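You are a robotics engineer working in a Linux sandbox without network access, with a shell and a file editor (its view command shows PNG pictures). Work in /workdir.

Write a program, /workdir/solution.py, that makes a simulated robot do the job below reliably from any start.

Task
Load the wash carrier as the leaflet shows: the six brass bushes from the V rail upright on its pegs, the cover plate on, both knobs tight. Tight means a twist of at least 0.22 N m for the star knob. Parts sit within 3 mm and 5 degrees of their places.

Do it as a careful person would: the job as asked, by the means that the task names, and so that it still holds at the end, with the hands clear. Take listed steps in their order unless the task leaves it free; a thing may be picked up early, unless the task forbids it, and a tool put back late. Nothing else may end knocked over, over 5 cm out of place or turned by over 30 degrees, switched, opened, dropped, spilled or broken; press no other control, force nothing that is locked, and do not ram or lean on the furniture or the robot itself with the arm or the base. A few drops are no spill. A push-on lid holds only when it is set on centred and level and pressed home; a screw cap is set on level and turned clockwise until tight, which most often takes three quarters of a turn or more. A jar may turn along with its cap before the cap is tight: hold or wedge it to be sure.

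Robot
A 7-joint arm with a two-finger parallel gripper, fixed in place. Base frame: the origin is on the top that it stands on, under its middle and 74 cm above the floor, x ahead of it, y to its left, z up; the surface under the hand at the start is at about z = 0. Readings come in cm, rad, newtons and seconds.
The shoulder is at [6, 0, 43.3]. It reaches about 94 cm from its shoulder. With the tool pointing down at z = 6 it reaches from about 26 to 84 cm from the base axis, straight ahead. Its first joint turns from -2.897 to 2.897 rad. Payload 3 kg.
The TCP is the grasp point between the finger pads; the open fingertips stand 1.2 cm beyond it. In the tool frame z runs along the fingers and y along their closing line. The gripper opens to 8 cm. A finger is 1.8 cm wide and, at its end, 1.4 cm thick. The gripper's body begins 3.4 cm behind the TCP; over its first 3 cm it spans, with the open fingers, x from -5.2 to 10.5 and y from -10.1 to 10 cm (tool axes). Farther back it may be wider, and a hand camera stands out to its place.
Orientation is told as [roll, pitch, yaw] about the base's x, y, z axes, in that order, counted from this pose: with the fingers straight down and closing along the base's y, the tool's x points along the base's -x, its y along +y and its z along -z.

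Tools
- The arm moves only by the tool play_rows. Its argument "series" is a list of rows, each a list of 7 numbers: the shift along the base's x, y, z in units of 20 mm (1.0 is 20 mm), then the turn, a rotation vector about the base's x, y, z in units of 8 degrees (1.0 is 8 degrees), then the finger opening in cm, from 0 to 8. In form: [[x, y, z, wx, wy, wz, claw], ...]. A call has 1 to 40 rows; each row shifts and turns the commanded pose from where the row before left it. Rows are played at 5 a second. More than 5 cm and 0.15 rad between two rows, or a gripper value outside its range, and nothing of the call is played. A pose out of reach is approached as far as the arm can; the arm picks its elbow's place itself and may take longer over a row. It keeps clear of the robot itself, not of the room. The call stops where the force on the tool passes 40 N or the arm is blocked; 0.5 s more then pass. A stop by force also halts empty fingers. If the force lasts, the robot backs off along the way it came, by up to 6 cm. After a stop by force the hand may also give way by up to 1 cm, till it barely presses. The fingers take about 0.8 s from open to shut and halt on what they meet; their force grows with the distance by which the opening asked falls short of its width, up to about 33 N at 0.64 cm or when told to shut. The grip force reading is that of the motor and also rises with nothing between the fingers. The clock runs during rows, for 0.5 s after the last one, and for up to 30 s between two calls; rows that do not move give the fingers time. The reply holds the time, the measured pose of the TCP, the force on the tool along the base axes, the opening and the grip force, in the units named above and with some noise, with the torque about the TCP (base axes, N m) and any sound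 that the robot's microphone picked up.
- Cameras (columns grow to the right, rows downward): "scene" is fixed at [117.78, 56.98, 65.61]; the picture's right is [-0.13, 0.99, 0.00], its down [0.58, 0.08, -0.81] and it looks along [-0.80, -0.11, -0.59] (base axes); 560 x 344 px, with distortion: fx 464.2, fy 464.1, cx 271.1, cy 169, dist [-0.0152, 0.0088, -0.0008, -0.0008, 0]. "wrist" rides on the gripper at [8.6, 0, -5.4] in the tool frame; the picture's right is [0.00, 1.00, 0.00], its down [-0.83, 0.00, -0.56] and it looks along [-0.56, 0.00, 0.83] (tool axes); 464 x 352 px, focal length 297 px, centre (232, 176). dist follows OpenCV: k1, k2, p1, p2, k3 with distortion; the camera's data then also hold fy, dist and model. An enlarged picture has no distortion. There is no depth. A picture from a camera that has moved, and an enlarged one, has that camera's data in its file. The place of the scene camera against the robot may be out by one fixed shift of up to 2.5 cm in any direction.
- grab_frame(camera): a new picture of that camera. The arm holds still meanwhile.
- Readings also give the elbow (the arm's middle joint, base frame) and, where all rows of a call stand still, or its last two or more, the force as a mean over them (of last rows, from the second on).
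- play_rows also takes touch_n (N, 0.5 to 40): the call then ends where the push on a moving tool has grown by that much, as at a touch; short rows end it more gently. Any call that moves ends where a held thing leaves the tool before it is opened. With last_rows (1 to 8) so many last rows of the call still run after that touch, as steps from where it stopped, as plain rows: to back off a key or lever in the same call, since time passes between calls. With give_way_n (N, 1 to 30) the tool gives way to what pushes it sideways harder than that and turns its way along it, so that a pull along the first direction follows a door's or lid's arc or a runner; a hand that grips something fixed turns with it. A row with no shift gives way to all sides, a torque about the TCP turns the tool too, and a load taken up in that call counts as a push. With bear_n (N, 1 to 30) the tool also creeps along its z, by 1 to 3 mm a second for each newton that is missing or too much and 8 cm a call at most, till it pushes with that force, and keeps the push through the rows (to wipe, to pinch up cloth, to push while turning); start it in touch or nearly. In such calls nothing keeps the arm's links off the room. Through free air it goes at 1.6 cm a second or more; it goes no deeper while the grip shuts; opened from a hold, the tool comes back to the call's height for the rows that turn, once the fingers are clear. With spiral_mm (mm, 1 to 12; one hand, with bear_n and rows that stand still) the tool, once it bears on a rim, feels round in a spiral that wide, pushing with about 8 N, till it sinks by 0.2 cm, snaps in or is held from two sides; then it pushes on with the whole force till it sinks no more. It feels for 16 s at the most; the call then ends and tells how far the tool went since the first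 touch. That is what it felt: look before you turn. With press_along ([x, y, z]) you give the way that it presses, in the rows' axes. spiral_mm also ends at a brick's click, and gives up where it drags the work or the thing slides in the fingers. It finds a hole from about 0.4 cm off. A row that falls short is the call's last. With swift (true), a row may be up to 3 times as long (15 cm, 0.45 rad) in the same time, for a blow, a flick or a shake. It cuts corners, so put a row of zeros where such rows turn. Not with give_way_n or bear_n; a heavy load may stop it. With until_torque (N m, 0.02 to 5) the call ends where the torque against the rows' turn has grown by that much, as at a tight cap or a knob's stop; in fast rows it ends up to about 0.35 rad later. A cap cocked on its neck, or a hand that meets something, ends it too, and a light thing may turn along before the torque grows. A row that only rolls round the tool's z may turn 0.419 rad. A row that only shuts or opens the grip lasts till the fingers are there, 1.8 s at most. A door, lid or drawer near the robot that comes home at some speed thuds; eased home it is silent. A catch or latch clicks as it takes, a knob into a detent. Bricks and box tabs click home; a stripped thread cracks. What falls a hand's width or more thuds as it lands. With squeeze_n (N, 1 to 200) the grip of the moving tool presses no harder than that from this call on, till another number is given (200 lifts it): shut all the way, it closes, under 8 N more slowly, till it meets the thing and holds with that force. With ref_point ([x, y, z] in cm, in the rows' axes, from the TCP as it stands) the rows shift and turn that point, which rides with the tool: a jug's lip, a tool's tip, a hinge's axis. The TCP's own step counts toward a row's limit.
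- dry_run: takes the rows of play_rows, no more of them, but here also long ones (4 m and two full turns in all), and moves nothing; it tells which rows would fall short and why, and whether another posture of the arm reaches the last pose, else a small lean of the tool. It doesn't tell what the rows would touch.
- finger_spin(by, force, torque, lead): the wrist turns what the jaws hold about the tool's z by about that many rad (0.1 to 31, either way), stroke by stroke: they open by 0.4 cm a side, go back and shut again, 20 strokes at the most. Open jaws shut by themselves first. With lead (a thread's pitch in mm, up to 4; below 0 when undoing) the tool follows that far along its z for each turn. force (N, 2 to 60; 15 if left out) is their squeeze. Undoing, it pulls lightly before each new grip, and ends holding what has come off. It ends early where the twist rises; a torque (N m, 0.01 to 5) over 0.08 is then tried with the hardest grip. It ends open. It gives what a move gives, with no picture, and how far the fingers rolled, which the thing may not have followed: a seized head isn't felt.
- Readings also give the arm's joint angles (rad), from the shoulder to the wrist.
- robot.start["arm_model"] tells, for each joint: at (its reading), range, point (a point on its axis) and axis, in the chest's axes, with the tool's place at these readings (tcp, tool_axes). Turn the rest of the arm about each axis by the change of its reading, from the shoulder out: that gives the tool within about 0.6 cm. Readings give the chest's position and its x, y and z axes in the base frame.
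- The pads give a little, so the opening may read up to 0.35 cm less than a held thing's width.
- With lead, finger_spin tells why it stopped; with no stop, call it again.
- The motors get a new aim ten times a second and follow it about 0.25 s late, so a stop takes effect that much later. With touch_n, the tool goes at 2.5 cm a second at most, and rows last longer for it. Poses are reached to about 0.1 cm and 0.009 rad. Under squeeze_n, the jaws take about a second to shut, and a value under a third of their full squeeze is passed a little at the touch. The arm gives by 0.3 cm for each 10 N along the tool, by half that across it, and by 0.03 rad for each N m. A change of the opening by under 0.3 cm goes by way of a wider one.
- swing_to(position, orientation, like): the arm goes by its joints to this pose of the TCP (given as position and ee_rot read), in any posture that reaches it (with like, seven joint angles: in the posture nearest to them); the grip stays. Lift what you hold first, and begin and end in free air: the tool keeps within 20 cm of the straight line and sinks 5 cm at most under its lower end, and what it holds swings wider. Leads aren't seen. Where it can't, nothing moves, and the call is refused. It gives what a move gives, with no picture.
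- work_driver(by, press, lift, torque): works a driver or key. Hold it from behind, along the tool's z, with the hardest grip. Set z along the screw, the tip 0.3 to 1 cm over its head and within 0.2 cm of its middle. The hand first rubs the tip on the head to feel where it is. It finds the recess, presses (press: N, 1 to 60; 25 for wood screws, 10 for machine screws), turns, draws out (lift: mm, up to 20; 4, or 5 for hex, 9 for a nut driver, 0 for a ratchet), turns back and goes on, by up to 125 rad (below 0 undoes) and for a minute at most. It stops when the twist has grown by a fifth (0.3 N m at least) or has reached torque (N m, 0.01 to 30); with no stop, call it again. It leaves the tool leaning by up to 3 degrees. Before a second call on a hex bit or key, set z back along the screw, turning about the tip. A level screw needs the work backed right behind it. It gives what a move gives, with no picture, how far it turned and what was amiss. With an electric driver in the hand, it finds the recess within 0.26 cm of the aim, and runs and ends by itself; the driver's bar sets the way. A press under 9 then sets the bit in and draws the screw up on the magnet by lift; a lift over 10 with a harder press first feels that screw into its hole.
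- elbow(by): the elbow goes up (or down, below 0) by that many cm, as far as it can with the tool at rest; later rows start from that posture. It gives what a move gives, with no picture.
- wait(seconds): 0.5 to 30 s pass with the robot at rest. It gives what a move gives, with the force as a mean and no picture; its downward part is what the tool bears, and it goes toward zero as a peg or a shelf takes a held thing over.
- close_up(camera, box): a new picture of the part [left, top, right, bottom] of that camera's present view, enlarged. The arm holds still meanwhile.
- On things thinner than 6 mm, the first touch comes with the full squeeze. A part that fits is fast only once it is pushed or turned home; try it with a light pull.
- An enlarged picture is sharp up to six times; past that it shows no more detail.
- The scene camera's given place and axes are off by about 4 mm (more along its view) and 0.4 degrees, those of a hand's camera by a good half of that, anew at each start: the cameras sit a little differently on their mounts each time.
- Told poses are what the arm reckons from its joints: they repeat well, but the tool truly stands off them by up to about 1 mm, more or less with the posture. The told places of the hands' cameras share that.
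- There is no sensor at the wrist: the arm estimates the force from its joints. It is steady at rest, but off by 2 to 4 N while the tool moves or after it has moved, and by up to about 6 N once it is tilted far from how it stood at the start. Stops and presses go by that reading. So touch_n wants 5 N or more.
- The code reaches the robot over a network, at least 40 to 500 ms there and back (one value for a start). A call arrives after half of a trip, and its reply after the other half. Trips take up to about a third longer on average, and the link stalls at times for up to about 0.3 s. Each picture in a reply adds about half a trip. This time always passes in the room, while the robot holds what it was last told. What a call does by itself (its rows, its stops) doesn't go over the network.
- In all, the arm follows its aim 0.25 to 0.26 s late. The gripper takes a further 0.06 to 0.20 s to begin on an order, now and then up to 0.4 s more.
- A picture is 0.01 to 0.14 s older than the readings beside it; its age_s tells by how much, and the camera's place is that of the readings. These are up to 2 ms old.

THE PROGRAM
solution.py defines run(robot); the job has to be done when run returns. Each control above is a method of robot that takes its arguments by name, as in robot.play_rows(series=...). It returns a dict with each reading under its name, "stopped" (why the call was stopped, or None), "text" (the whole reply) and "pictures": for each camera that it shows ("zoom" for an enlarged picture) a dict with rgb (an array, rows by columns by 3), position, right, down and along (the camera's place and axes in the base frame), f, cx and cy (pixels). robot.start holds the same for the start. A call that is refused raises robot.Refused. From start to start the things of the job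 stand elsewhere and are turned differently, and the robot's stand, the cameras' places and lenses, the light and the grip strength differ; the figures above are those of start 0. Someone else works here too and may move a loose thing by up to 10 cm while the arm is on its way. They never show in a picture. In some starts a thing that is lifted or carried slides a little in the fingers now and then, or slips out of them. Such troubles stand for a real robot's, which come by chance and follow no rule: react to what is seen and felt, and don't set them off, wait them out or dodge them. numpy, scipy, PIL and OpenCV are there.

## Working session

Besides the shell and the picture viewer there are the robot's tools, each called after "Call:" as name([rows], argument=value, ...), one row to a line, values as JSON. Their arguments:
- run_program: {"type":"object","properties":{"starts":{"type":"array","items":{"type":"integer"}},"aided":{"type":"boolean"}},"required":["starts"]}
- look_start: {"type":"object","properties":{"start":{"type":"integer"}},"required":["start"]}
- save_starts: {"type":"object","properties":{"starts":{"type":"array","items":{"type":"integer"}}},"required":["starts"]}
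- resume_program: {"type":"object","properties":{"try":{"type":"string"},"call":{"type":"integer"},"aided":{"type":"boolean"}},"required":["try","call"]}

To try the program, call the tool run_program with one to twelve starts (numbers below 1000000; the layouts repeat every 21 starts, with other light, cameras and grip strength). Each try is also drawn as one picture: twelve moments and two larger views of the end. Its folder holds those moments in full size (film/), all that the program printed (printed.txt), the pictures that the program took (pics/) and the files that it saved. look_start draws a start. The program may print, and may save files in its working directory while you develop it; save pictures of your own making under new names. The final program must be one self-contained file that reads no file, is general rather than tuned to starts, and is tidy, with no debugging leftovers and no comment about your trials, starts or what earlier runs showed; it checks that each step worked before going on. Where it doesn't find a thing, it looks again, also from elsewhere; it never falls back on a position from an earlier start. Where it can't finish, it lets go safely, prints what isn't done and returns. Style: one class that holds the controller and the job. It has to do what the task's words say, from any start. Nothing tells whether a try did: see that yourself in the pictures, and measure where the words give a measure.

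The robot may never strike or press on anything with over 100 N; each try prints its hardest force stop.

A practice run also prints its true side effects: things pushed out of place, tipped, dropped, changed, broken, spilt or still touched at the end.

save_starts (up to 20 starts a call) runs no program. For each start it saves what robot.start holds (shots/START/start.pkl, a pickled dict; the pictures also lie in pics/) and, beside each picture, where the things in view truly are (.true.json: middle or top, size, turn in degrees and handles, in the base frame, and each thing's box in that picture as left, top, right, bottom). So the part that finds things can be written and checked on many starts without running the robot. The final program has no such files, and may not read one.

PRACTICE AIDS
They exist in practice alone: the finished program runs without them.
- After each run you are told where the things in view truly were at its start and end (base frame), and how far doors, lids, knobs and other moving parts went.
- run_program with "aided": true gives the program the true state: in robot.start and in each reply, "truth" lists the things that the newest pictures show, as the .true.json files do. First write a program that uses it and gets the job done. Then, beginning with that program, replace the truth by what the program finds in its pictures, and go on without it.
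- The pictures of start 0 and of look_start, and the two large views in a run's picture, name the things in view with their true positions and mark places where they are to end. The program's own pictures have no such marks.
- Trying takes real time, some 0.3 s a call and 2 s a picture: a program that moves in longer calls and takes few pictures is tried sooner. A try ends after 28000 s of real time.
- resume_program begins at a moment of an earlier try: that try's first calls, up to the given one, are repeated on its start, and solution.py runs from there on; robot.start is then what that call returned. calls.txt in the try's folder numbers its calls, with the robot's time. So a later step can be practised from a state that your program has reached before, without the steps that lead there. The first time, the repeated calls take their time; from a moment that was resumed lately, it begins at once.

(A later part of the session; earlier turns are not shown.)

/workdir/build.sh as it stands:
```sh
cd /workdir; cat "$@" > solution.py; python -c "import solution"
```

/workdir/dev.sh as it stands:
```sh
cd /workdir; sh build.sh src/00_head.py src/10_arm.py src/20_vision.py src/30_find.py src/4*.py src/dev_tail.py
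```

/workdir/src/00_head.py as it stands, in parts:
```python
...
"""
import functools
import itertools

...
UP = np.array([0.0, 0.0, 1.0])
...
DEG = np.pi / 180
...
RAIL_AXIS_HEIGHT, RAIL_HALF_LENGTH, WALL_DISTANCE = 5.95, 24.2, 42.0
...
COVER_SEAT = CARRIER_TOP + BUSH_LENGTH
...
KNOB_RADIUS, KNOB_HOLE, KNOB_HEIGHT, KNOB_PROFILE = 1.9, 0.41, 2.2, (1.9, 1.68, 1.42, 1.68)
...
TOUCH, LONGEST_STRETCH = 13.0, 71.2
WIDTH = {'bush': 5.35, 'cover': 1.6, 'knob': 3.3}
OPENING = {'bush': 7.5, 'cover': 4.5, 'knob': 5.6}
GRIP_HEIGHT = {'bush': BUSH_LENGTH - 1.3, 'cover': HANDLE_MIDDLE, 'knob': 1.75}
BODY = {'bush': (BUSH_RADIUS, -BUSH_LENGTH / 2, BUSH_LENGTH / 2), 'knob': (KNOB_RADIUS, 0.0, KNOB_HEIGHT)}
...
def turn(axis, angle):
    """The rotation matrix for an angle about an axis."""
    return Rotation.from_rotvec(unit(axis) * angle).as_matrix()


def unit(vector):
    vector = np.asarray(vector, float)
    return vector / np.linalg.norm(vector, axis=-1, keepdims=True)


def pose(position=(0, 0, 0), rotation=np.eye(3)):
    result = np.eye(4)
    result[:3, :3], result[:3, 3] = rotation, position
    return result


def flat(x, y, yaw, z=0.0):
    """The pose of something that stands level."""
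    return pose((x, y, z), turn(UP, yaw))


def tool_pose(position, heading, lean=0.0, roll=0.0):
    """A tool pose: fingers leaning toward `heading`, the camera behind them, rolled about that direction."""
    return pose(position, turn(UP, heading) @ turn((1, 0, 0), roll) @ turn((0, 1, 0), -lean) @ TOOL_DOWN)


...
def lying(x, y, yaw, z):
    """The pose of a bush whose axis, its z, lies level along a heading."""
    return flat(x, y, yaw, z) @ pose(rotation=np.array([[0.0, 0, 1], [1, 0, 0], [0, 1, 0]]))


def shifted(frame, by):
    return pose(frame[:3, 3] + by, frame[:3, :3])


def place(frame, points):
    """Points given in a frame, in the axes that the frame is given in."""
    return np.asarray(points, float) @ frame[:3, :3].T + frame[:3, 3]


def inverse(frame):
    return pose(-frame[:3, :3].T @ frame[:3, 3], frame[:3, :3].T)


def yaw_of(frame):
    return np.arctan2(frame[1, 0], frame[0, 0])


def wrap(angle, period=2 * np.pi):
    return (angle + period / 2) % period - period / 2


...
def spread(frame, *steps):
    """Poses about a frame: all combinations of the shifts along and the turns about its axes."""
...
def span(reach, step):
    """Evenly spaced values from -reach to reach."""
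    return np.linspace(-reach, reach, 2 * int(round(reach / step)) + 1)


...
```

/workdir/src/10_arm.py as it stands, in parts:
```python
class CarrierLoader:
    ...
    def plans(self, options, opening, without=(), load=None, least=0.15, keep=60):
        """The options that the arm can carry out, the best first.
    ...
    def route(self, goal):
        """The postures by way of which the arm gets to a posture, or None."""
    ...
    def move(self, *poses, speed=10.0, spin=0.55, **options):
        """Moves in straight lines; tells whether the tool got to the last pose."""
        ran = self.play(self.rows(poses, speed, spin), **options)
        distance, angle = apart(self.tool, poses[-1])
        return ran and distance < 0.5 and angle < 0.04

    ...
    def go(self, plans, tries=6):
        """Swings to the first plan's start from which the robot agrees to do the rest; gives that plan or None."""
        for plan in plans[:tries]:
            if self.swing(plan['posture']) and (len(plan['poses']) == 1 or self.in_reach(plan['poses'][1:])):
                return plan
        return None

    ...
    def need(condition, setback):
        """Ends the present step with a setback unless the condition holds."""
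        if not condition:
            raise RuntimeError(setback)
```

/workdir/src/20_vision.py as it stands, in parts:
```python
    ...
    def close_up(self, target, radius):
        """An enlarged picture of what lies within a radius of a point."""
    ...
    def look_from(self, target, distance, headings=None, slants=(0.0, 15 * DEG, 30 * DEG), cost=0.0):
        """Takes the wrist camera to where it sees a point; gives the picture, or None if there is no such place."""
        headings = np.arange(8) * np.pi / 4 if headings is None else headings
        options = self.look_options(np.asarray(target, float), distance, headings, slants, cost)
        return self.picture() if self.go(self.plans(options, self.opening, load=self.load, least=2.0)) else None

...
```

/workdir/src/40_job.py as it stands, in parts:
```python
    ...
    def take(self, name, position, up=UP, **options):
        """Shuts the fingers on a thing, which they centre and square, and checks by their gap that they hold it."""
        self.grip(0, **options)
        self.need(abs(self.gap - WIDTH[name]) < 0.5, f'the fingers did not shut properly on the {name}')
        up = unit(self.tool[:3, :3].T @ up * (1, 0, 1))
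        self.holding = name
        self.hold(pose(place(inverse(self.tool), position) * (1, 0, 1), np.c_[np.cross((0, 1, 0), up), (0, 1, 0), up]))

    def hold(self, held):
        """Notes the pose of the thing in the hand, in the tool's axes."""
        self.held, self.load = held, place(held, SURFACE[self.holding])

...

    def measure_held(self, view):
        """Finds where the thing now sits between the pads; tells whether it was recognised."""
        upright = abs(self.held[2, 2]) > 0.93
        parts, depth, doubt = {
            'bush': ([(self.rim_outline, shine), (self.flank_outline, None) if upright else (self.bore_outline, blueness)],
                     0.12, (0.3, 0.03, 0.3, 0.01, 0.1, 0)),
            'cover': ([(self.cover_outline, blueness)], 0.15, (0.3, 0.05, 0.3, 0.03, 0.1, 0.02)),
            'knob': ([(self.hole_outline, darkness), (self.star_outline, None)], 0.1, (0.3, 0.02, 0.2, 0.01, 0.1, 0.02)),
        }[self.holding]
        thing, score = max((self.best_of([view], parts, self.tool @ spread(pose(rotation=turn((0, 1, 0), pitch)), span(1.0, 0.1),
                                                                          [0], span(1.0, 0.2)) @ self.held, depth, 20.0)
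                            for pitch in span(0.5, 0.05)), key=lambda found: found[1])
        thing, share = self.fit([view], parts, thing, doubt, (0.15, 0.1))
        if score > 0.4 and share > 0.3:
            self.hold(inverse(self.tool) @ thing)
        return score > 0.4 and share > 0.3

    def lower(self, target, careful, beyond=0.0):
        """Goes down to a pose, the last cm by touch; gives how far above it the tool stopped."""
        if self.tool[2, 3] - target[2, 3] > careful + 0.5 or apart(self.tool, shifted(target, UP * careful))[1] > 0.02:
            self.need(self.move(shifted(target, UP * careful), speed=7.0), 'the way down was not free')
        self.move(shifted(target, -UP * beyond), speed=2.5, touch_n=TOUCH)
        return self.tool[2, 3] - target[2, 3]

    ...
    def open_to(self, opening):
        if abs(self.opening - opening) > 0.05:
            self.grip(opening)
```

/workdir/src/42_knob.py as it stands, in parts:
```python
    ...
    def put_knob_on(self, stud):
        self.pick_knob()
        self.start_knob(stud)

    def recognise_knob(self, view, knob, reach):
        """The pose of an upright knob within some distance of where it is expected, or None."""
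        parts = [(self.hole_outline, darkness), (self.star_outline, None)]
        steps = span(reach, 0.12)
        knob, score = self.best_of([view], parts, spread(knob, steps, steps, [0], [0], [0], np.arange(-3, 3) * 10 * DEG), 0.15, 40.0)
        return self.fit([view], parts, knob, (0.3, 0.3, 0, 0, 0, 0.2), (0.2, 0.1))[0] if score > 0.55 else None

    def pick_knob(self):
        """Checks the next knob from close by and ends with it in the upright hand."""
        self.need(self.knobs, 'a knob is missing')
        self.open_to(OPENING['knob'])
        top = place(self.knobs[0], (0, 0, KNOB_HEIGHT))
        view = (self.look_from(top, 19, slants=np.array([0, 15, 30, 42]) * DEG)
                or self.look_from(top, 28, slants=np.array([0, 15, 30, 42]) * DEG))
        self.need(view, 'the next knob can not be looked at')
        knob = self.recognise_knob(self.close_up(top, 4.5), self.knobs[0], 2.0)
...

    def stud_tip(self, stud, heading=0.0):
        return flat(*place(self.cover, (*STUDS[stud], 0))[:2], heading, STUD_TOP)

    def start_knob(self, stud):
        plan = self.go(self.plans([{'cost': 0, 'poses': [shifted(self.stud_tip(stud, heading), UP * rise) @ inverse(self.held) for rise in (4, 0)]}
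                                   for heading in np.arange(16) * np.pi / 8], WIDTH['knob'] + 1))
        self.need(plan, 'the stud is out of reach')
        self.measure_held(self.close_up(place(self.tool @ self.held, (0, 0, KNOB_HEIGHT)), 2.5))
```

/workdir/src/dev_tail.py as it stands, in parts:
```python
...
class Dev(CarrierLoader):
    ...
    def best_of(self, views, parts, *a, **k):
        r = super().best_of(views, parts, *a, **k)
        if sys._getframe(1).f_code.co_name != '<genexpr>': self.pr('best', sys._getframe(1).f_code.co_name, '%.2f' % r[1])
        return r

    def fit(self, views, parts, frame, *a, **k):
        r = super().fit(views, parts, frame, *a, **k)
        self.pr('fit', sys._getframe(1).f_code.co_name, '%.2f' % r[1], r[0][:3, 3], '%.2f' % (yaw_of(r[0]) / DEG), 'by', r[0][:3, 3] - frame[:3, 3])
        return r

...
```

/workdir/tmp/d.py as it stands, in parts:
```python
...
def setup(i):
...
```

View /workdir/tmp/s.png

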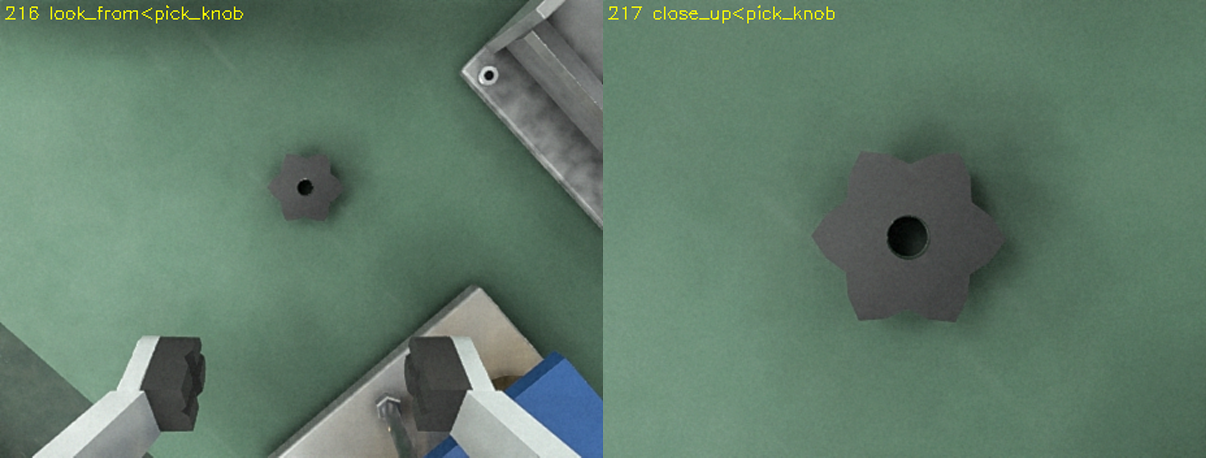

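```bash
cd /workdir && cat lay.py | head -30; cat fake.py | head -60; cat > tmp/h.py <<'E'
import sys; sys.path.insert(0,'.'); sys.path.insert(0,'tmp')
from d import *
for i in range(20):
    m=setup(i); m.cover=m.carrier@pose((0,0,COVER_SEAT))
    K=list(m.knobs)
    for j,knob in enumerate(K):
        m.knobs=[knob]+[k for n,k in enumerate(K) if n!=j]; m.opening=5.6
        options=[]
        for side, lean in itertools.product(np.arange(24) * np.pi / 12, (0, 15, -15, 28, -30, -42)):
            grasp = tool_pose((0, 0, GRIP_HEIGHT['knob'] - 0.3), side, lean * DEG) @ pose((0, 0, -0.3))
            options.append({'cost': 0.03 * abs(lean) + 2.0 * (lean != 0)+0.03*abs(wrap(side,np.pi/3))/DEG, 'd':(round(side/DEG),lean),
                            'poses': [shifted(knob @ grasp @ pose((0, 0, -4)), UP * 1.5), knob @ grasp]})
        P=m.plans(options,5.6,('knob','table'))
        m.joints=np.array([np.arctan2(knob[1,3],knob[0,3]-6),-0.1,0,2.2,0,1,0])
        R=[m.route(p['posture']) for p in P[:4]]
        print(i,knob[:2,3],'r %.1f'%np.hypot(*(knob[:2,3]-(6,0))),len(P),[(p['d'],round(p['cost'],1),round(float(p['room']),1),None if r is None else len(r)) for p,r in zip(P,R)], P[0]['posture'] if P else '')
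E
python tmp/h.py
```

```text
import json,numpy as np,cv2,glob
def things(i):
    T=[]
    for cam in('scene','wrist'):
        for t in json.load(open(f'shots/{i}/pics/000_{cam}.true.json'))['things']:
            if not any(u['name']==t['name'] and np.allclose(u['centre'],t['centre']) for u in T): T.append(t)
    return T
if __name__=='__main__':
    s=2.6; ims=[]
    for i in range(20):
        im=np.full((int(150*s),int(150*s),3),255,np.uint8); T=things(i)
        bs=np.array([t['centre'] for t in T if t['name']=='brass bush']); 
        P=lambda p:(np.array([(p[0]+45)*s,(cy+75-p[1])*s])).round().astype(int)
        c=bs.mean(0); cy=c[1]*0.5
        d=bs[-1]-bs[0]; y=np.arctan2(d[1],d[0]); 
        lf=[t for t in T if t['name']=='leaflet']
        if lf: y=np.radians(lf[0]['yaw'])
        def rect(c,y,u0,u1,v0,v1,col):
            R=np.array([[np.cos(y),-np.sin(y)],[np.sin(y),np.cos(y)]])
            cv2.polylines(im,[np.array([P(np.array(c[:2])+R@q) for q in((u0,v0),(u1,v0),(u1,v1),(u0,v1))])],True,col,1)
        rect(c,y,-60,60,-32,43,(0,160,0)); rect(c,y,-24.2,24.2,-4,4,(90,90,90)); rect((0,0),0,-22,15,-13.3,23,(0,0,0))
        cv2.circle(im,tuple(P((6,0))),int(78*s),(200,200,200)); cv2.circle(im,tuple(P((6,0))),int(20*s),(200,200,200))
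        for t in T:
            col={'wash carrier':(255,0,255),'brass bush':(0,160,220),'blue cover plate':(255,0,0),'star knob':(0,0,255),'leaflet':(120,120,120)}.get(t['name'],(0,200,200))
            a,b=t['size'][:2]
            rect(t['centre'],np.radians(t['yaw']),-a/2,a/2,-b/2,b/2,col)
        cv2.putText(im,f"{i} k{sum(t['name']=='star knob' for t in T)} b{len(bs)}",(3,14),0,0.5,(0,0,0)); ims.append(im)
    M=np.vstack([np.hstack(ims[r*5:r*5+5]) for r in range(4)]); cv2.imwrite('tmp/lay.png',M)
import numpy as np,json,pickle,sys
from scipy.spatial.transform import Rotation as Rot
class Fake:
    class Refused(Exception): pass
    def __init__(s,i,S):
        s.S=S; s.start=pickle.load(open(f'shots/{i}/start.pkl','rb')); s.start['truth']=json.load(open(f'shots/{i}/pics/000_scene.true.json'))['things']
        s.r={k:v for k,v in s.start.items() if k not in('arm_model',)}; s.m=None
    def set(s,q):
        T=s.m.chain(np.array([q]))[0][0]; s.r=dict(s.r); s.r['joint angles']=list(q); s.r['position']=T[:3,3].round(2).tolist(); s.r['ee_rot']=Rot.from_matrix(T[:3,:3]@s.S.TOOL_DOWN).as_euler('xyz').round(4).tolist(); return s.r
    def swing_to(s,position,orientation,like): s.nsw=getattr(s,'nsw',0)+1; return s.set(like)
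    def play_rows(s,series,**k):
        q=np.array(s.r['joint angles']); T=s.m.chain(q[None])[0][0]
        for r in series:
            T=s.S.pose(T[:3,3]+2*np.array(r[:3]),Rot.from_rotvec(np.radians(8*np.array(r[3:6]))).as_matrix()@T[:3,:3])
            q=s.m.solve(T[None],q[None],5,relax=False)[0][0]
        return s.set(q)
    def dry_run(s,series): return {'text':'ok'}
    def grab_frame(s,camera): return s.r
0 [27.8 18. ] r 28.3 45 [((300, 0), np.float64(1.7), 1.6, None), ((285, 0), np.float64(1.9), 1.3, None), ((315, 0), np.float64(3.1), 1.4, 3), ((270, 0), np.float64(3.4), 0.9, None)] [ 0.13  0.53  0.23  2.66 -1.92  0.12  1.5 ]
0 [21.  23.1] r 27.5 1 [((330, -15), np.float64(7.4), 0.2, None)] [ 0.48  0.49  0.3   2.74 -0.79  0.27  0.6 ]
1 [ 27.2 -11.6] r 24.2 18 [((0, 0), np.float64(3.4), 0.4, 1), ((345, 0), np.float64(3.5), 0.7, 1), ((165, 0), np.float64(3.5), 0.7, 1), ((180, 0), np.float64(4.2), 0.4, 1)] [ 0.26  0.54 -0.36  2.74  2.12  0.22 -3.15]
1 [  9.6 -21.7] r 22.0 9 [((210, 0), np.float64(4.0), 1.0, 3), ((75, -15), np.float64(4.3), 1.2, 2), ((195, 0), np.float64(6.0), 0.2, 3), ((60, -15), np.float64(6.4), 0.3, None)] [-0.86  0.52 -0.21  2.74  2.35  0.15  1.33]
2 [27.4 -4.5] r 21.9 9 [((345, -15), np.float64(7.9), 0.2, None), ((0, -15), np.float64(8.1), 0.2, None), ((180, 15), np.float64(8.2), 0.3, None), ((60, -15), np.float64(9.5), 0.3, None)] [-0.47  0.44  0.19  2.84 -2.43  0.42  0.1 ]
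3 [ 21.7 -15.2] r 21.9 5 [((60, 0), np.float64(4.9), 0.6, 2), ((180, -42), np.float64(5.2), 0.6, 2), ((180, -30), np.float64(6.4), 0.2, 2), ((315, -15), np.float64(6.7), 0.5, 2)] [-1.33  0.52  0.22  2.74 -2.35  0.15 -1.17]
3 [22.6 -9.2] r 19.0 0 [] 
4 [  2.8 -23.9] r 24.1 60 [((180, 0), np.float64(2.6), 3.5, 1), ((300, 0), np.float64(2.6), 1.3, 2), ((120, 0), np.float64(2.6), 1.3, 1), ((195, 0), np.float64(3.0), 2.7, 1)] [-2.11  0.52  0.11  2.68 -2.32  0.08 -1.54]
4 [  9.5 -28.6] r 28.8 19 [((225, 28), np.float64(4.8), 1.5, None), ((60, -42), np.float64(4.9), 0.8, None), ((180, 15), np.float64(4.9), 1.5, None), ((195, 15), np.float64(5.2), 1.8, 3)] [-1.35  0.48 -0.21  2.71  1.77  0.59 -3.18]
5 [24.6 -2.1] r 18.7 12 [((135, 0), np.float64(2.6), 1.8, 2), ((150, 0), np.float64(3.0), 1.3, 2), ((120, 0), np.float64(5.1), 0.2, 1), ((300, 0), np.float64(5.2), 0.2, 2)] [-0.87  0.53  0.33  2.83 -2.41  0.25 -0.73]
5 [ 15.4 -16.5] r 19.0 14 [((180, -30), np.float64(4.3), 0.9, None), ((240, -30), np.float64(4.4), 0.9, None), ((195, -30), np.float64(4.8), 0.9, None), ((225, -30), np.float64(4.8), 0.9, None)] [-0.79  0.48 -0.27  2.8   1.03  0.54 -0.35]
6 [ 32.7 -13.6] r 30.0 40 [((60, -42), np.float64(3.6), 1.0, 2), ((45, -30), np.float64(3.8), 1.2, 2), ((45, -42), np.float64(4.1), 1.2, 2), ((225, 28), np.float64(4.1), 1.2, 2)] [-0.75  0.57 -0.02  2.54  1.04  0.76  0.03]
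6 [29.6 14.9] r 27.9 60 [((15, 0), np.float64(2.3), 1.2, 1), ((0, 0), np.float64(2.6), 2.5, 1), ((240, 0), np.float64(2.8), 1.0, 3), ((255, 0), np.float64(2.9), 1.0, 2)] [ 1.34  0.56 -0.4   2.69  1.9   0.22 -3.12]
7 [25.8  5.1] r 20.4 10 [((150, 0), np.float64(4.0), 1.0, 2), ((135, 0), np.float64(4.6), 0.6, 1), ((30, 0), np.float64(4.9), 0.6, None), ((165, 0), np.float64(5.1), 0.4, 2)] [ 0.9   0.52 -0.27  2.78  2.38  0.2  -0.94]
7 [27.5 -6.4] r 22.4 3 [((240, 15), np.float64(6.4), 0.7, None), ((30, -15), np.float64(10.1), 0.2, None), ((15, -15), np.float64(10.6), 0.2, None)] [ 0.07  0.45 -0.26  2.84  2.4   0.44 -3.17]
8 [  5.2 -32.9] r 32.9 29 [((285, 0), np.float64(2.9), 1.5, 2), ((255, 0), np.float64(3.0), 1.5, None), ((270, 0), np.float64(3.4), 1.9, None), ((300, 0), np.float64(3.7), 0.8, 1)] [-1.65  0.54 -0.2   2.63 -1.41 -0.1   0.21]
8 [ -2.5 -23.1] r 24.6 54 [((300, 0), np.float64(2.7), 4.0, 1), ((315, 0), np.float64(3.2), 2.5, 1), ((120, -30), np.float64(3.2), 2.9, 1), ((60, -30), np.float64(3.2), 2.2, 1)] [-1.56  0.52 -0.08  2.66  2.32  0.06  0.55]
9 [  9.  -28.9] r 29.1 29 [((0, -30), np.float64(3.4), 1.8, None), ((180, 28), np.float64(3.5), 1.5, None), ((0, -42), np.float64(3.7), 1.4, 2), ((15, -42), np.float64(4.1), 1.4, None)] [-1.54  0.48 -0.08  2.67  1.39  0.56 -0.03]
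9 [30.8 -2.1] r 24.9 44 [((90, 0), np.float64(3.4), 1.0, None), ((105, 0), np.float64(3.4), 1.0, None), ((75, 0), np.float64(3.9), 0.6, None), ((60, 0), np.float64(4.0), 0.6, None)] [-1.02  0.58  0.5   2.76 -2.03  0.3   1.6 ]
10 [ 22.7 -23.8] r 29.1 59 [((0, 0), np.float64(1.5), 1.7, 1), ((120, 0), np.float64(1.8), 2.5, 2), ((105, 0), np.float64(2.2), 2.6, 1), ((345, 0), np.float64(2.2), 2.0, 2)] [-1.77  0.58  0.44  2.68 -1.84  0.24  1.56]
10 [ 23.  -12.3] r 21.0 13 [((90, 0), np.float64(3.2), 1.3, 2), ((75, 0), np.float64(3.7), 0.9, 2), ((330, 0), np.float64(5.0), 0.6, 1), ((345, -15), np.float64(5.6), 0.9, 2)] [-1.24  0.52  0.25  2.77 -2.37  0.18 -1.12]
11 [ 16.1 -18.9] r 21.4 1 [((240, 0), np.float64(3.3), 0.9, None)] [-0.49  0.52 -0.24  2.75  2.36  0.17 -1.32]
11 [ 10.3 -28.2] r 28.5 33 [((300, -30), np.float64(3.4), 1.2, 2), ((300, -42), np.float64(3.6), 1.4, 2), ((285, -30), np.float64(3.8), 2.1, 2), ((285, -42), np.float64(4.1), 1.4, 2)] [-1.53  0.49 -0.04  2.65  1.15  0.54 -0.01]
12 [25.6 -9.2] r 21.7 26 [((0, 0), np.float64(2.4), 1.5, 3), ((105, 0), np.float64(2.9), 1.5, None), ((285, 0), np.float64(3.2), 1.1, None), ((15, 0), np.float64(3.9), 0.8, None)] [ 0.13  0.52 -0.23  2.75  2.36  0.16  0.21]
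12 [17.9 -5.6] r 13.2 3 [((15, -42), np.float64(5.5), 0.8, 2), ((15, -30), np.float64(7.8), 0.3, 2), ((180, 28), np.float64(7.8), 0.3, None)] [-0.45  0.55  0.2   2.81 -0.87  0.64  0.34]
13 [27.6 -0.2] r 21.6 60 [((60, 0), np.float64(2.3), 2.4, None), ((180, 0), np.float64(2.4), 2.4, None), ((240, 0), np.float64(2.4), 2.4, None), ((0, 0), np.float64(2.4), 2.2, 2)] [-0.58  0.52  0.23  2.75 -2.36  0.16 -0.11]
13 [  8.8 -25. ] r 25.2 33 [((135, 0), np.float64(3.3), 1.1, 2), ((105, 0), np.float64(3.4), 1.6, 2), ((120, -15), np.float64(3.6), 1.6, None), ((120, 0), np.float64(3.6), 1.0, 1)] [-0.88  0.53 -0.23  2.7   2.13  0.14 -3.12]
14 [27.4  3.5] r 21.7 37 [((120, 0), np.float64(2.3), 1.7, None), ((300, 0), np.float64(2.3), 1.7, 2), ((135, 0), np.float64(2.8), 1.2, 2), ((315, 0), np.float64(2.8), 1.3, 2)] [-0.41  0.52  0.23  2.75 -2.36  0.16  0.09]
14 [22.2 -6.5] r 17.5 27 [((225, 0), np.float64(2.8), 1.7, 2), ((195, 0), np.float64(3.2), 1.1, 2), ((210, 0), np.float64(3.3), 1.6, 2), ((240, 0), np.float64(3.4), 0.9, 2)] [ 0.44  0.54 -0.37  2.86  2.44  0.29  0.7 ]
15 [29.9 -4.4] r 24.3 51 [((60, 0), np.float64(1.8), 3.2, 2), ((75, 0), np.float64(2.4), 3.3, 2), ((45, 0), np.float64(2.4), 2.3, None), ((120, 0), np.float64(2.7), 2.3, None)] [-1.21  0.6   0.56  2.78 -2.04  0.35  1.62]
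15 [19.1 -0.8] r 13.1 6 [((120, -42), np.float64(3.8), 1.3, 2), ((105, -42), np.float64(4.2), 1.2, 2), ((75, -42), np.float64(4.2), 1.2, 2), ((90, -42), np.float64(5.1), 1.1, 2)] [-0.2   0.54  0.2   2.81 -0.67  0.62  0.31]
16 [39.9  8.6] r 35.0 8 [((45, 0), np.float64(3.3), 1.2, 1), ((30, 0), np.float64(5.0), 0.7, 1), ((45, 15), np.float64(5.7), 0.7, 1), ((225, -15), np.float64(6.3), 0.2, 1)] [ 0.25  0.5   0.04  2.75  0.18 -0.12  1.61]
16 [21.1 -3.2] r 15.4 0 [] 
17 [ 20.6 -19.1] r 24.0 21 [((345, 0), np.float64(2.7), 1.4, None), ((225, 0), np.float64(3.0), 1.2, None), ((45, 0), np.float64(3.2), 1.2, None), ((330, 0), np.float64(3.6), 2.6, None)] [-2.44  0.87  0.86  2.84 -2.02  0.7   1.66]
18 [26.5 -9.4] r 22.6 2 [((180, -15), np.float64(7.7), 0.2, None), ((165, -15), np.float64(9.3), 0.2, None)] [-0.01  0.46 -0.29  2.85  2.53  0.45  0.09]
18 [ 23.5 -21.6] r 27.8 56 [((180, 0), np.float64(1.8), 1.5, 2), ((195, 0), np.float64(2.5), 1.2, 2), ((165, 0), np.float64(2.9), 1.2, 2), ((300, 0), np.float64(3.1), 1.9, 2)] [-0.02  0.58 -0.48  2.7   1.9   0.27 -3.14]
19 [41.8 21.1] r 41.6 10 [((75, 0), np.float64(1.9), 0.9, 1), ((255, 0), np.float64(2.1), 0.9, 1), ((255, -15), np.float64(3.7), 0.7, 1), ((60, 0), np.float64(4.3), 0.3, 1)] [ 0.92  0.58 -0.21  2.49  0.94  0.14  1.33]
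19 [16.4 10. ] r 14.4 1 [((345, -30), np.float64(6.9), 0.3, 2)] [ 0.86  0.47 -0.12  2.9   1.14  0.43 -0.46]
```

```bash
cd /workdir && cat > tmp/h.py <<'E'
import sys; sys.path.insert(0,'.'); sys.path.insert(0,'tmp')
from d import *
def opts(m,knob,H=2.1):
    options=[]
    out=unit((knob[:3,3]-m.shoulder)*(1,1,0))
    for side, lean in itertools.product(np.arange(24) * np.pi / 12, (0, 15, -15, 28, -30, -42)):
        grasp = knob@tool_pose((0, 0, H - 0.5), side, lean * DEG) @ pose((0, 0, -0.5))
        near=shifted(grasp @ pose((0, 0, -2.5)), UP * 1.5)
        options.append({'cost': 0.03 * abs(lean) + 2.0 * (lean != 0)+0.03*abs(wrap(side,np.pi/3))/DEG, 'd':(round(side/DEG),lean),
                        'poses': [near, grasp]})
    return options
if __name__=='__main__':
  for i in range(20):
    for j in range(2):
      s=''
      for phase in (0,1):
        m=setup(i)
        if j>=len(m.knobs): continue
        if phase: m.cover=m.carrier@pose((0,0,COVER_SEAT))
        else:
            m.filled=[]; m.bushes=[lying(*place(m.rail,(u,0,0))[:2],yaw_of(m.rail),RAIL_AXIS_HEIGHT) for u in (np.arange(6)-2.5)*7.6]
        K=list(m.knobs); knob=K[j]
        m.knobs=[knob]+[k for n,k in enumerate(K) if n!=j]; m.opening=5.6
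        P=m.plans(opts(m,knob),5.6,('knob','table'))
        s+=' | %d %s'%(len(P),[(p['d'],round(float(p['cost']),1),round(float(p['room']),1),round(float(p['posture'][4]),1)) for p in P[:2]])
      if s: print(i,knob[:2,3],'r %.0f'%np.hypot(*(knob[:2,3]-(6,0))),s)
E
python tmp/h.py; python lay.py
```

```text
0 [27.8 18. ] r 28  | 60 [((300, 0), 1.7, 1.8, -2.0), ((285, 0), 1.9, 2.1, -1.9)] | 45 [((300, 0), 1.7, 1.6, -2.0), ((285, 0), 1.9, 1.3, -1.9)]
0 [21.  23.1] r 28  | 21 [((105, 15), 4.8, 2.0, -1.0), ((285, -30), 4.8, 1.2, 0.7)] | 2 [((90, 0), 6.3, 0.4, -2.3), ((330, -15), 7.2, 0.2, -0.8)]
1 [ 27.2 -11.6] r 24  | 9 [((345, -42), 4.2, 0.9, -1.0), ((0, -42), 4.3, 0.7, -1.3)] | 20 [((345, 0), 3.4, 0.7, 2.3), ((0, 0), 3.4, 0.4, 2.2)]
1 [  9.6 -21.7] r 22  | 28 [((195, 0), 2.7, 2.5, -2.4), ((210, 0), 3.2, 2.5, -2.4)] | 10 [((210, 0), 3.6, 1.0, -2.4), ((75, -15), 4.3, 1.4, -1.4)]
2 [27.4 -4.5] r 22  | 13 [((315, 0), 4.3, 0.4, -2.4), ((300, 0), 4.5, 0.3, -2.4)] | 10 [((345, -15), 6.9, 0.6, -2.5), ((0, -15), 6.9, 0.6, -2.6)]
3 [ 21.7 -15.2] r 22  | 28 [((60, 0), 2.7, 0.7, -2.4), ((195, -30), 3.7, 2.4, 0.9)] | 6 [((60, 0), 4.3, 0.7, -2.4), ((180, -42), 5.1, 0.7, 0.9)]
3 [22.6 -9.2] r 19  | 8 [((210, 0), 5.1, 0.6, -2.4), ((150, 0), 5.6, 0.2, -2.4)] | 0 []
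4 [  2.8 -23.9] r 24  | 60 [((180, 0), 2.5, 3.5, -2.4), ((300, 0), 2.5, 1.3, 2.4)] | 60 [((180, 0), 2.5, 3.5, -2.4), ((300, 0), 2.5, 1.3, 2.4)]
4 [  9.5 -28.6] r 29  | 56 [((135, 0), 2.2, 1.5, -1.9), ((120, 0), 2.7, 1.1, -1.9)] | 22 [((60, -42), 4.3, 1.0, 1.3), ((225, 28), 4.4, 1.9, 1.8)]
5 [24.6 -2.1] r 19  | 6 [((150, 0), 3.0, 1.5, -2.4), ((300, 0), 5.1, 0.2, 2.4)] | 16 [((135, 0), 2.6, 1.8, -2.4), ((150, 0), 3.0, 1.5, -2.4)]
5 [ 15.4 -16.5] r 19  | 24 [((180, -30), 3.4, 1.3, 1.0), ((240, -30), 3.5, 1.2, 0.6)] | 17 [((180, -30), 3.4, 1.3, 1.0), ((240, -30), 3.5, 1.2, 0.6)]
6 [ 32.7 -13.6] r 30  | 58 [((240, 0), 1.5, 1.4, 1.8), ((135, 0), 2.1, 1.9, -1.9)] | 42 [((60, -42), 3.6, 1.2, 1.1), ((45, -30), 3.8, 1.3, 1.5)]
6 [29.6 14.9] r 28  | 42 [((180, 0), 3.0, 1.5, 2.3), ((0, -15), 3.3, 1.3, -1.6)] | 60 [((240, 0), 2.1, 1.3, -2.0), ((255, 0), 2.2, 1.3, -1.9)]
7 [25.8  5.1] r 20  | 25 [((240, 0), 2.2, 1.3, -2.4), ((45, 0), 3.2, 1.0, 2.4)] | 10 [((150, 0), 3.1, 1.3, 2.4), ((30, 0), 3.8, 0.9, 2.4)]
7 [27.5 -6.4] r 22  | 42 [((180, 0), 2.0, 1.5, -2.1), ((0, 0), 2.3, 1.5, 2.4)] | 3 [((240, 15), 6.8, 0.6, 2.4), ((15, -15), 9.2, 0.6, 2.7)]
8 [  5.2 -32.9] r 33  | 55 [((315, 0), 2.9, 2.9, 1.7), ((300, 0), 3.0, 2.7, -0.0)] | 32 [((285, 0), 3.4, 1.5, -0.0), ((255, 0), 3.4, 1.5, -0.0)]
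8 [ -2.5 -23.1] r 25  | 55 [((300, 0), 2.7, 4.0, 2.4), ((315, 0), 3.1, 2.5, 2.4)] | 55 [((300, 0), 2.7, 4.0, 2.4), ((315, 0), 3.1, 2.5, 2.4)]
9 [  9.  -28.9] r 29  | 57 [((180, 0), 1.6, 2.3, 1.9), ((195, 0), 2.0, 2.0, 1.9)] | 32 [((0, -30), 3.4, 1.8, 1.4), ((180, 28), 3.6, 1.6, 1.5)]
9 [30.8 -2.1] r 25  | 30 [((210, 0), 4.0, 0.9, 2.1), ((195, -42), 4.4, 1.7, -1.6)] | 49 [((105, 0), 2.7, 1.3, -2.2), ((90, 0), 2.7, 1.3, -2.1)]
10 [ 22.7 -23.8] r 29  | 59 [((0, 0), 1.5, 1.7, -1.9), ((120, 0), 1.8, 2.5, 1.9)] | 59 [((0, 0), 1.5, 1.7, -1.9), ((120, 0), 1.8, 2.5, 1.9)]
10 [ 23.  -12.3] r 21  | 39 [((120, 0), 2.2, 1.6, 2.4), ((105, 0), 2.6, 2.3, 2.4)] | 15 [((90, 0), 3.1, 1.3, 2.4), ((75, 0), 3.6, 0.9, 2.4)]
11 [ 16.1 -18.9] r 21  | 15 [((240, 0), 3.2, 0.9, 2.4), ((240, -30), 4.3, 1.5, 0.9)] | 3 [((240, 0), 3.2, 0.9, 2.4), ((315, -15), 7.1, 0.3, -1.4)]
11 [ 10.3 -28.2] r 29  | 58 [((120, 0), 1.6, 1.9, 1.9), ((105, 0), 2.0, 2.2, 1.9)] | 33 [((300, -42), 3.7, 1.7, 1.1), ((285, -30), 3.9, 2.1, 1.5)]
12 [25.6 -9.2] r 22  | 59 [((0, 0), 2.3, 2.6, 2.4), ((15, 0), 2.7, 1.5, 2.4)] | 28 [((0, 0), 2.3, 1.5, 2.4), ((105, 0), 2.8, 1.5, 2.4)]
12 [17.9 -5.6] r 13  | 3 [((15, -42), 7.0, 0.5, -0.9), ((180, 28), 7.5, 0.4, -1.2)] | 3 [((15, -42), 4.8, 1.0, -0.9), ((180, 28), 7.5, 0.4, -1.2)]
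13 [27.6 -0.2] r 22  | 58 [((60, 0), 2.2, 2.4, -2.4), ((180, 0), 2.3, 2.4, -2.4)] | 60 [((60, 0), 2.2, 2.4, -2.4), ((180, 0), 2.3, 2.4, -2.4)]
13 [  8.8 -25. ] r 25  | 58 [((240, 0), 2.7, 4.1, -2.4), ((165, 0), 2.7, 1.0, 2.0)] | 33 [((135, 0), 3.0, 1.1, 2.2), ((105, 0), 3.3, 1.6, 2.4)]
14 [27.4  3.5] r 22  | 45 [((120, 0), 2.2, 2.1, -2.4), ((300, 0), 2.3, 1.5, 2.4)] | 40 [((0, 0), 2.2, 1.2, -2.2), ((120, 0), 2.2, 1.7, -2.4)]
14 [22.2 -6.5] r 17  | 30 [((225, 0), 2.7, 1.7, 2.5), ((195, 0), 3.1, 1.1, 2.5)] | 30 [((225, 0), 2.7, 1.7, 2.5), ((195, 0), 3.1, 1.1, 2.5)]
15 [29.9 -4.4] r 24  | 59 [((60, 0), 1.8, 3.8, -2.1), ((180, 0), 2.3, 1.6, 2.1)] | 53 [((60, 0), 1.8, 3.2, -2.1), ((75, 0), 2.3, 3.3, -2.2)]
15 [19.1 -0.8] r 13  | 6 [((120, -42), 3.7, 1.4, -0.7), ((105, -42), 4.2, 1.4, -0.4)] | 6 [((120, -42), 3.7, 1.4, -0.7), ((105, -42), 4.2, 1.4, -0.4)]
16 [39.9  8.6] r 35  | 7 [((45, -30), 3.9, 1.0, 1.5), ((45, -15), 4.2, 1.0, 1.6)] | 8 [((45, 0), 3.2, 1.2, 0.2), ((30, 0), 4.5, 0.7, 0.5)]
16 [21.1 -3.2] r 15  | 3 [((165, 15), 6.3, 1.1, -2.2), ((150, 0), 6.5, 0.5, 2.5)] | 0 []
17 [ 20.6 -19.1] r 24  | 53 [((240, 0), 2.5, 1.4, 2.4), ((345, 0), 2.6, 1.4, -2.1)] | 23 [((345, 0), 2.6, 1.4, -2.1), ((225, 0), 3.0, 1.2, 2.4)]
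18 [26.5 -9.4] r 23  | 23 [((180, 0), 2.3, 1.4, 2.4), ((315, 0), 2.4, 1.1, -2.1)] | 2 [((180, -15), 6.6, 0.6, 2.5), ((165, -15), 8.0, 0.6, 2.6)]
18 [ 23.5 -21.6] r 28  | 60 [((60, 0), 1.8, 2.6, -1.9), ((180, 0), 1.8, 1.5, 2.0)] | 58 [((180, 0), 1.8, 1.5, 2.0), ((195, 0), 2.5, 1.2, 1.9)]
19 [41.8 21.1] r 42  | 6 [((255, -15), 3.5, 0.8, -0.8), ((255, -30), 4.0, 0.8, -0.7)] | 14 [((75, 0), 1.9, 0.9, 1.0), ((255, 0), 2.1, 0.9, -1.0)]
19 [16.4 10. ] r 14  | 1 [((345, -30), 7.3, 0.3, 1.2)] | 2 [((345, -30), 7.0, 0.3, 1.3), ((330, -42), 7.5, 0.4, 1.0)]
```

View /workdir/tmp/lay.png

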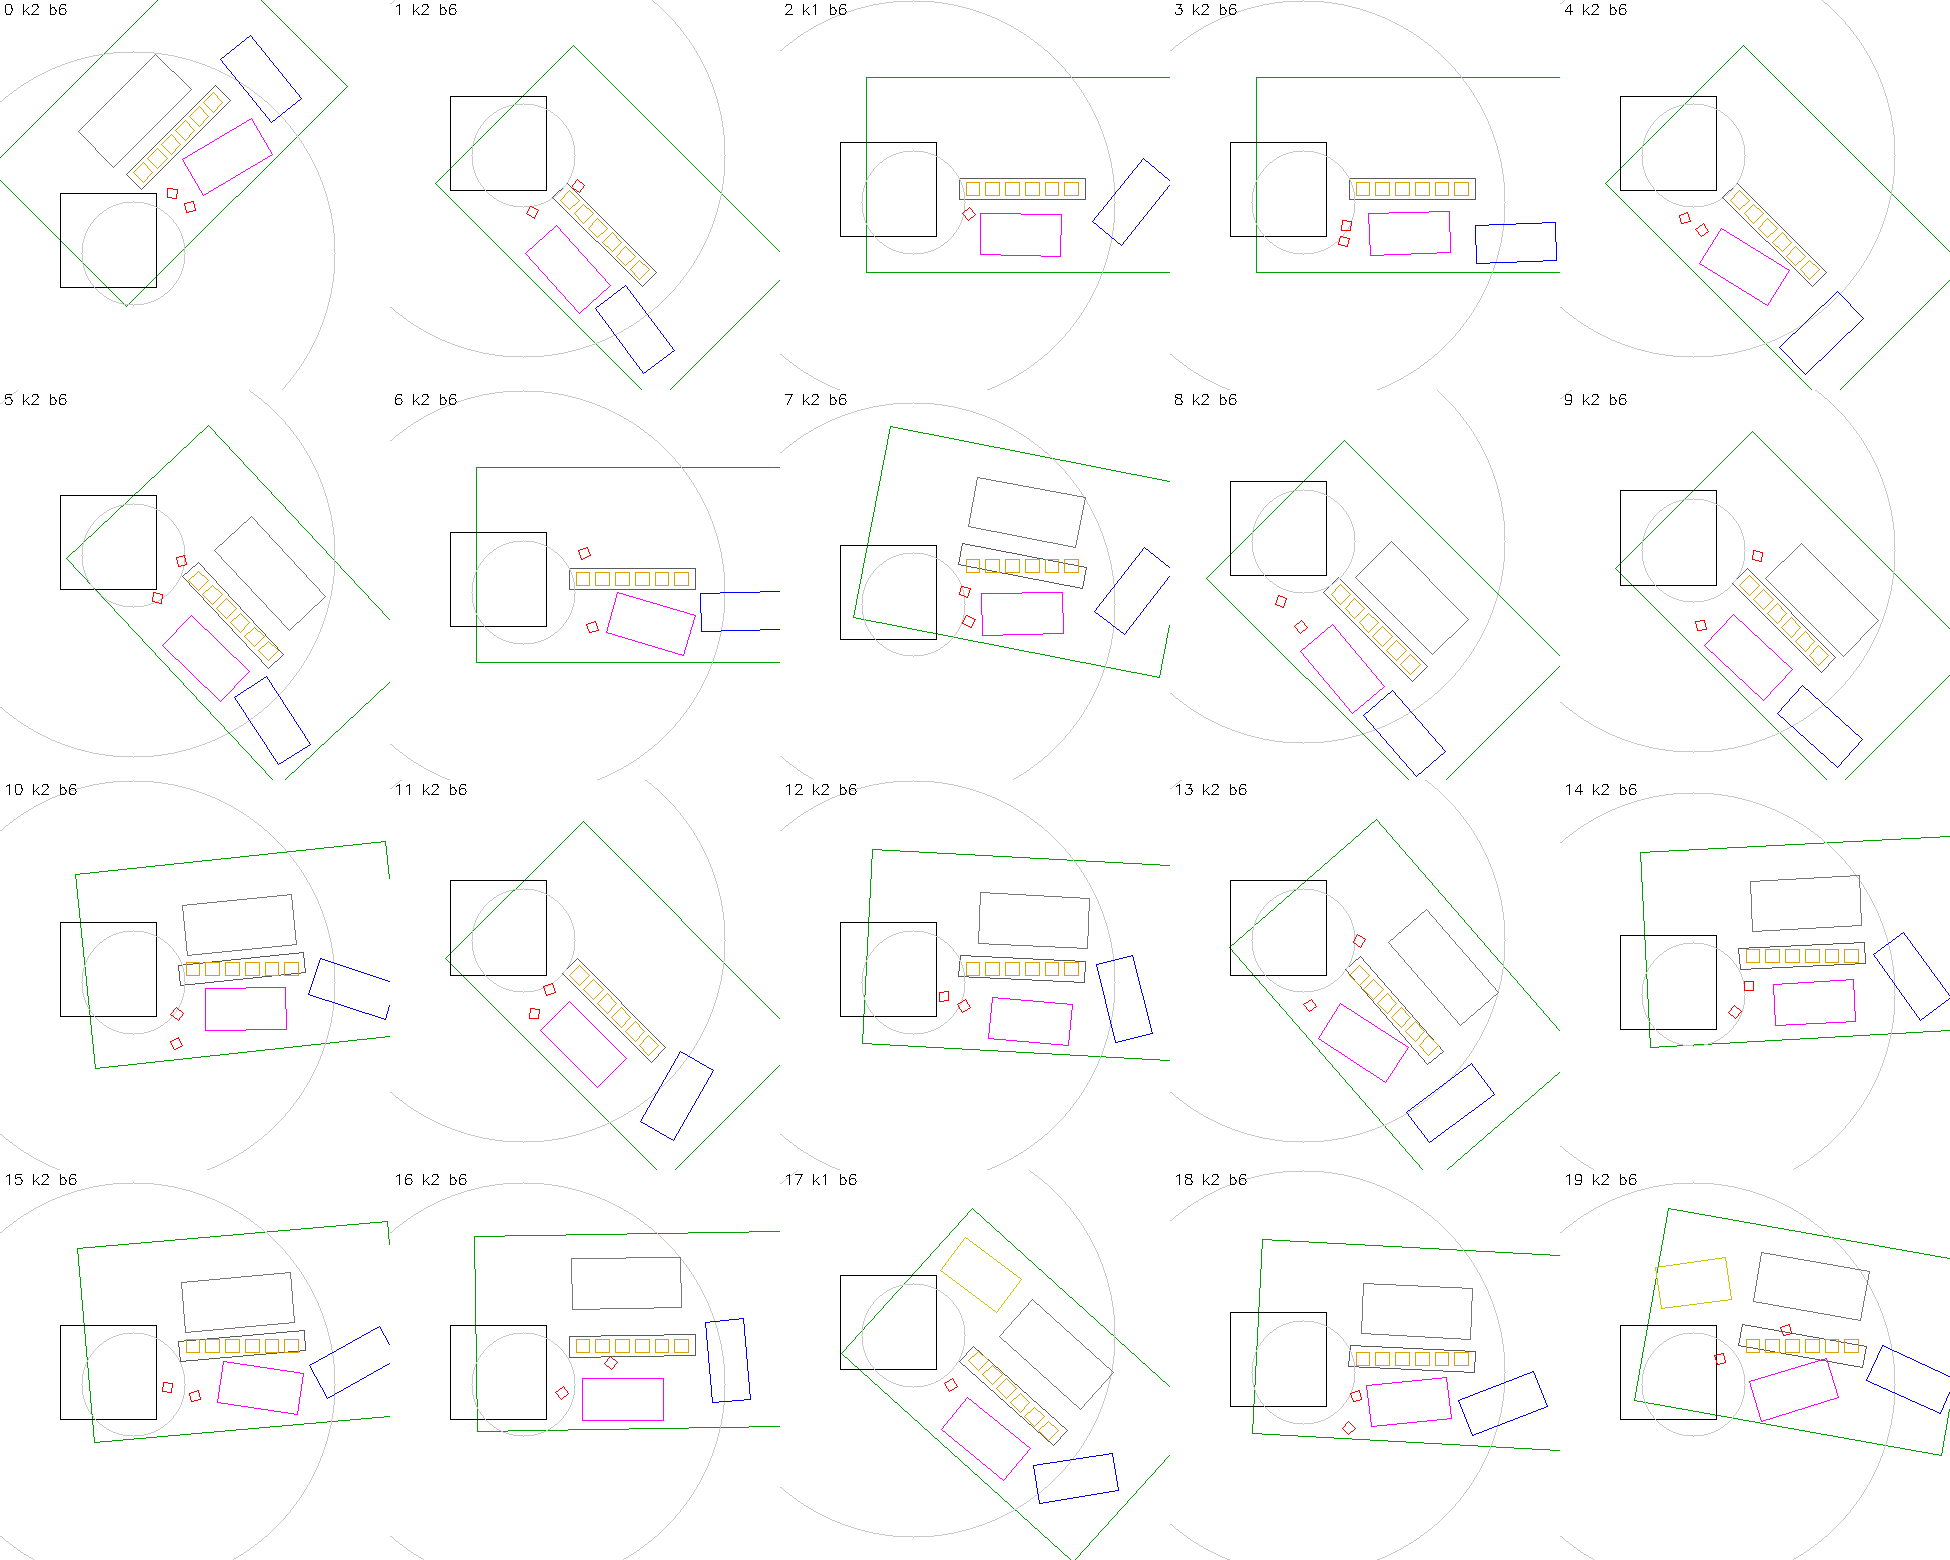

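```bash
cd /workdir && python - <<'E'
p='src/00_head.py'; s=open(p).read()
s=s.replace("import functools\n","import copy\nimport functools\n")
s=s.replace("'knob': 3.3}","'knob': 3.5}").replace("'knob': 1.75}","'knob': 2.1}")
open(p,'w').write(s)
p='src/40_job.py'; s=open(p).read()
a=s.index("    def measure_held"); b=s.index("    def lower")
s=s[:a]+'''    def measure_held(self, view):
        """Finds where the thing now sits between the pads; tells whether it was recognised."""
        wall = (self.flank_outline, None) if abs(self.held[2, 2]) > 0.93 else (self.bore_outline, blueness)
        parts, doubt = {
            'bush': ([(self.rim_outline, shine), wall], (0.3, 0.03, 0.3, 0.01, 0.1, 0)),
            'cover': ([(self.cover_outline, blueness)], (0.3, 0.05, 0.3, 0.03, 0.1, 0.02)),
            'knob': ([(self.hole_outline, darkness), (self.star_outline, None)], (0.3, 0.03, 0.2, 0.01, 0.05, 0.2)),
        }[self.holding]
        turns = np.arange(-3, 3) * 10 * DEG if self.holding == 'knob' else [0.0]
        slides = spread(pose(), span(1.0, 0.1), [0], span(1.0, 0.2))
        guesses = [self.tool @ pose(rotation=turn((0, 1, 0), pitch)) @ slides @ self.held @ flat(0, 0, yaw)
                   for yaw in turns for pitch in span(0.5, 0.05 if len(turns) == 1 else 0.125)]
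        thing, score = max((self.best_of([view], parts, frames, 0.12, 20.0) for frames in guesses),
                           key=lambda found: found[1])
        thing, share = self.fit([view], parts, thing, doubt, (0.15, 0.1))
        if self.holding == 'knob':
            thing = thing @ flat(0, 0, -yaw_of(inverse(self.tool @ self.held) @ thing))
        if score > 0.4 and share > 0.3:
            self.hold(inverse(self.tool) @ thing)
        return score > 0.4 and share > 0.3

'''+s[b:]
open(p,'w').write(s)
p='src/42_knob.py'; s=open(p).read()
a=s.index("    def pick_knob"); b=s.index("    def stud_tip")
s=s[:a]+'''    def knob_plans(self):
        """Ways to grip the next knob, best upright and across its flats."""
        options = []
        for side, lean in itertools.product(np.arange(24) * 15 * DEG, (0, 15, -15, 28, -30, -42)):
            grasp = tool_pose((0, 0, GRIP_HEIGHT['knob'] - 0.5), side, lean * DEG) @ pose((0, 0, -0.5))
            near = shifted(self.knobs[0] @ grasp @ pose((0, 0, -2.5)), UP * 1.5)
            cost = 0.03 * abs(lean) + 1.5 * (lean != 0) + 1.5 * abs(wrap(side, np.pi / 3))
            options += [{'cost': cost, 'grasp': grasp, 'poses': [shifted(near, way * 9), near, self.knobs[0] @ grasp]}
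                        for way in ([UP, -near[:3, 2]] if lean else [UP])]
        return self.plans(options, OPENING['knob'], ('knob', 'table'))

    def locate_knob(self):
        """Checks the next knob from close by, if need be from a second place, and corrects its pose."""
        top = place(self.knobs[0], (0, 0, KNOB_HEIGHT))
        for distance in (24, 34):
            if self.look_from(top, distance, slants=np.array([0, 15, 30, 42]) * DEG):
                knob = self.recognise_knob(self.close_up(top, 4.5), self.knobs[0], 2.0)
                if knob is not None:
                    self.knobs[0] = knob
                    return
        self.false_knobs.append(self.knobs.pop(0)[:3, 3])
        raise RuntimeError('what looked like a knob is none, or has been moved')

    def pick_knob(self):
        """Lifts the next knob."""
        self.open_to(OPENING['knob'])
        plan = self.go(self.knob_plans(), 12)
        self.need(plan, 'the next knob is out of reach')
        above, near, _ = plan['poses']
        self.need(self.move(near, speed=6.0, touch_n=20), 'the way down to the knob was not free')
        knob = self.recognise_knob(self.close_up(place(self.knobs[0], (0, 0, KNOB_HEIGHT)), 3.0), self.knobs[0], 0.6)
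        if knob is not None:
            grasp = shifted(self.knobs[0] @ plan['grasp'], knob[:3, 3] - self.knobs[0][:3, 3])
            if self.move(grasp, speed=2.5, touch_n=TOUCH):
                self.take('knob', knob[:3, 3])
                self.knobs.pop(0)
        self.move(near, above, speed=6.0)
        self.need(self.holding, 'the knob could not be gripped')

'''+s[b:]
s=s.replace('''        self.pick_knob()
        self.start_knob(stud)''','''        self.locate_knob()
        self.pick_knob()
        self.start_knob(stud)''')
open(p,'w').write(s)
E
sh dev.sh
```

```text
(no output)
```

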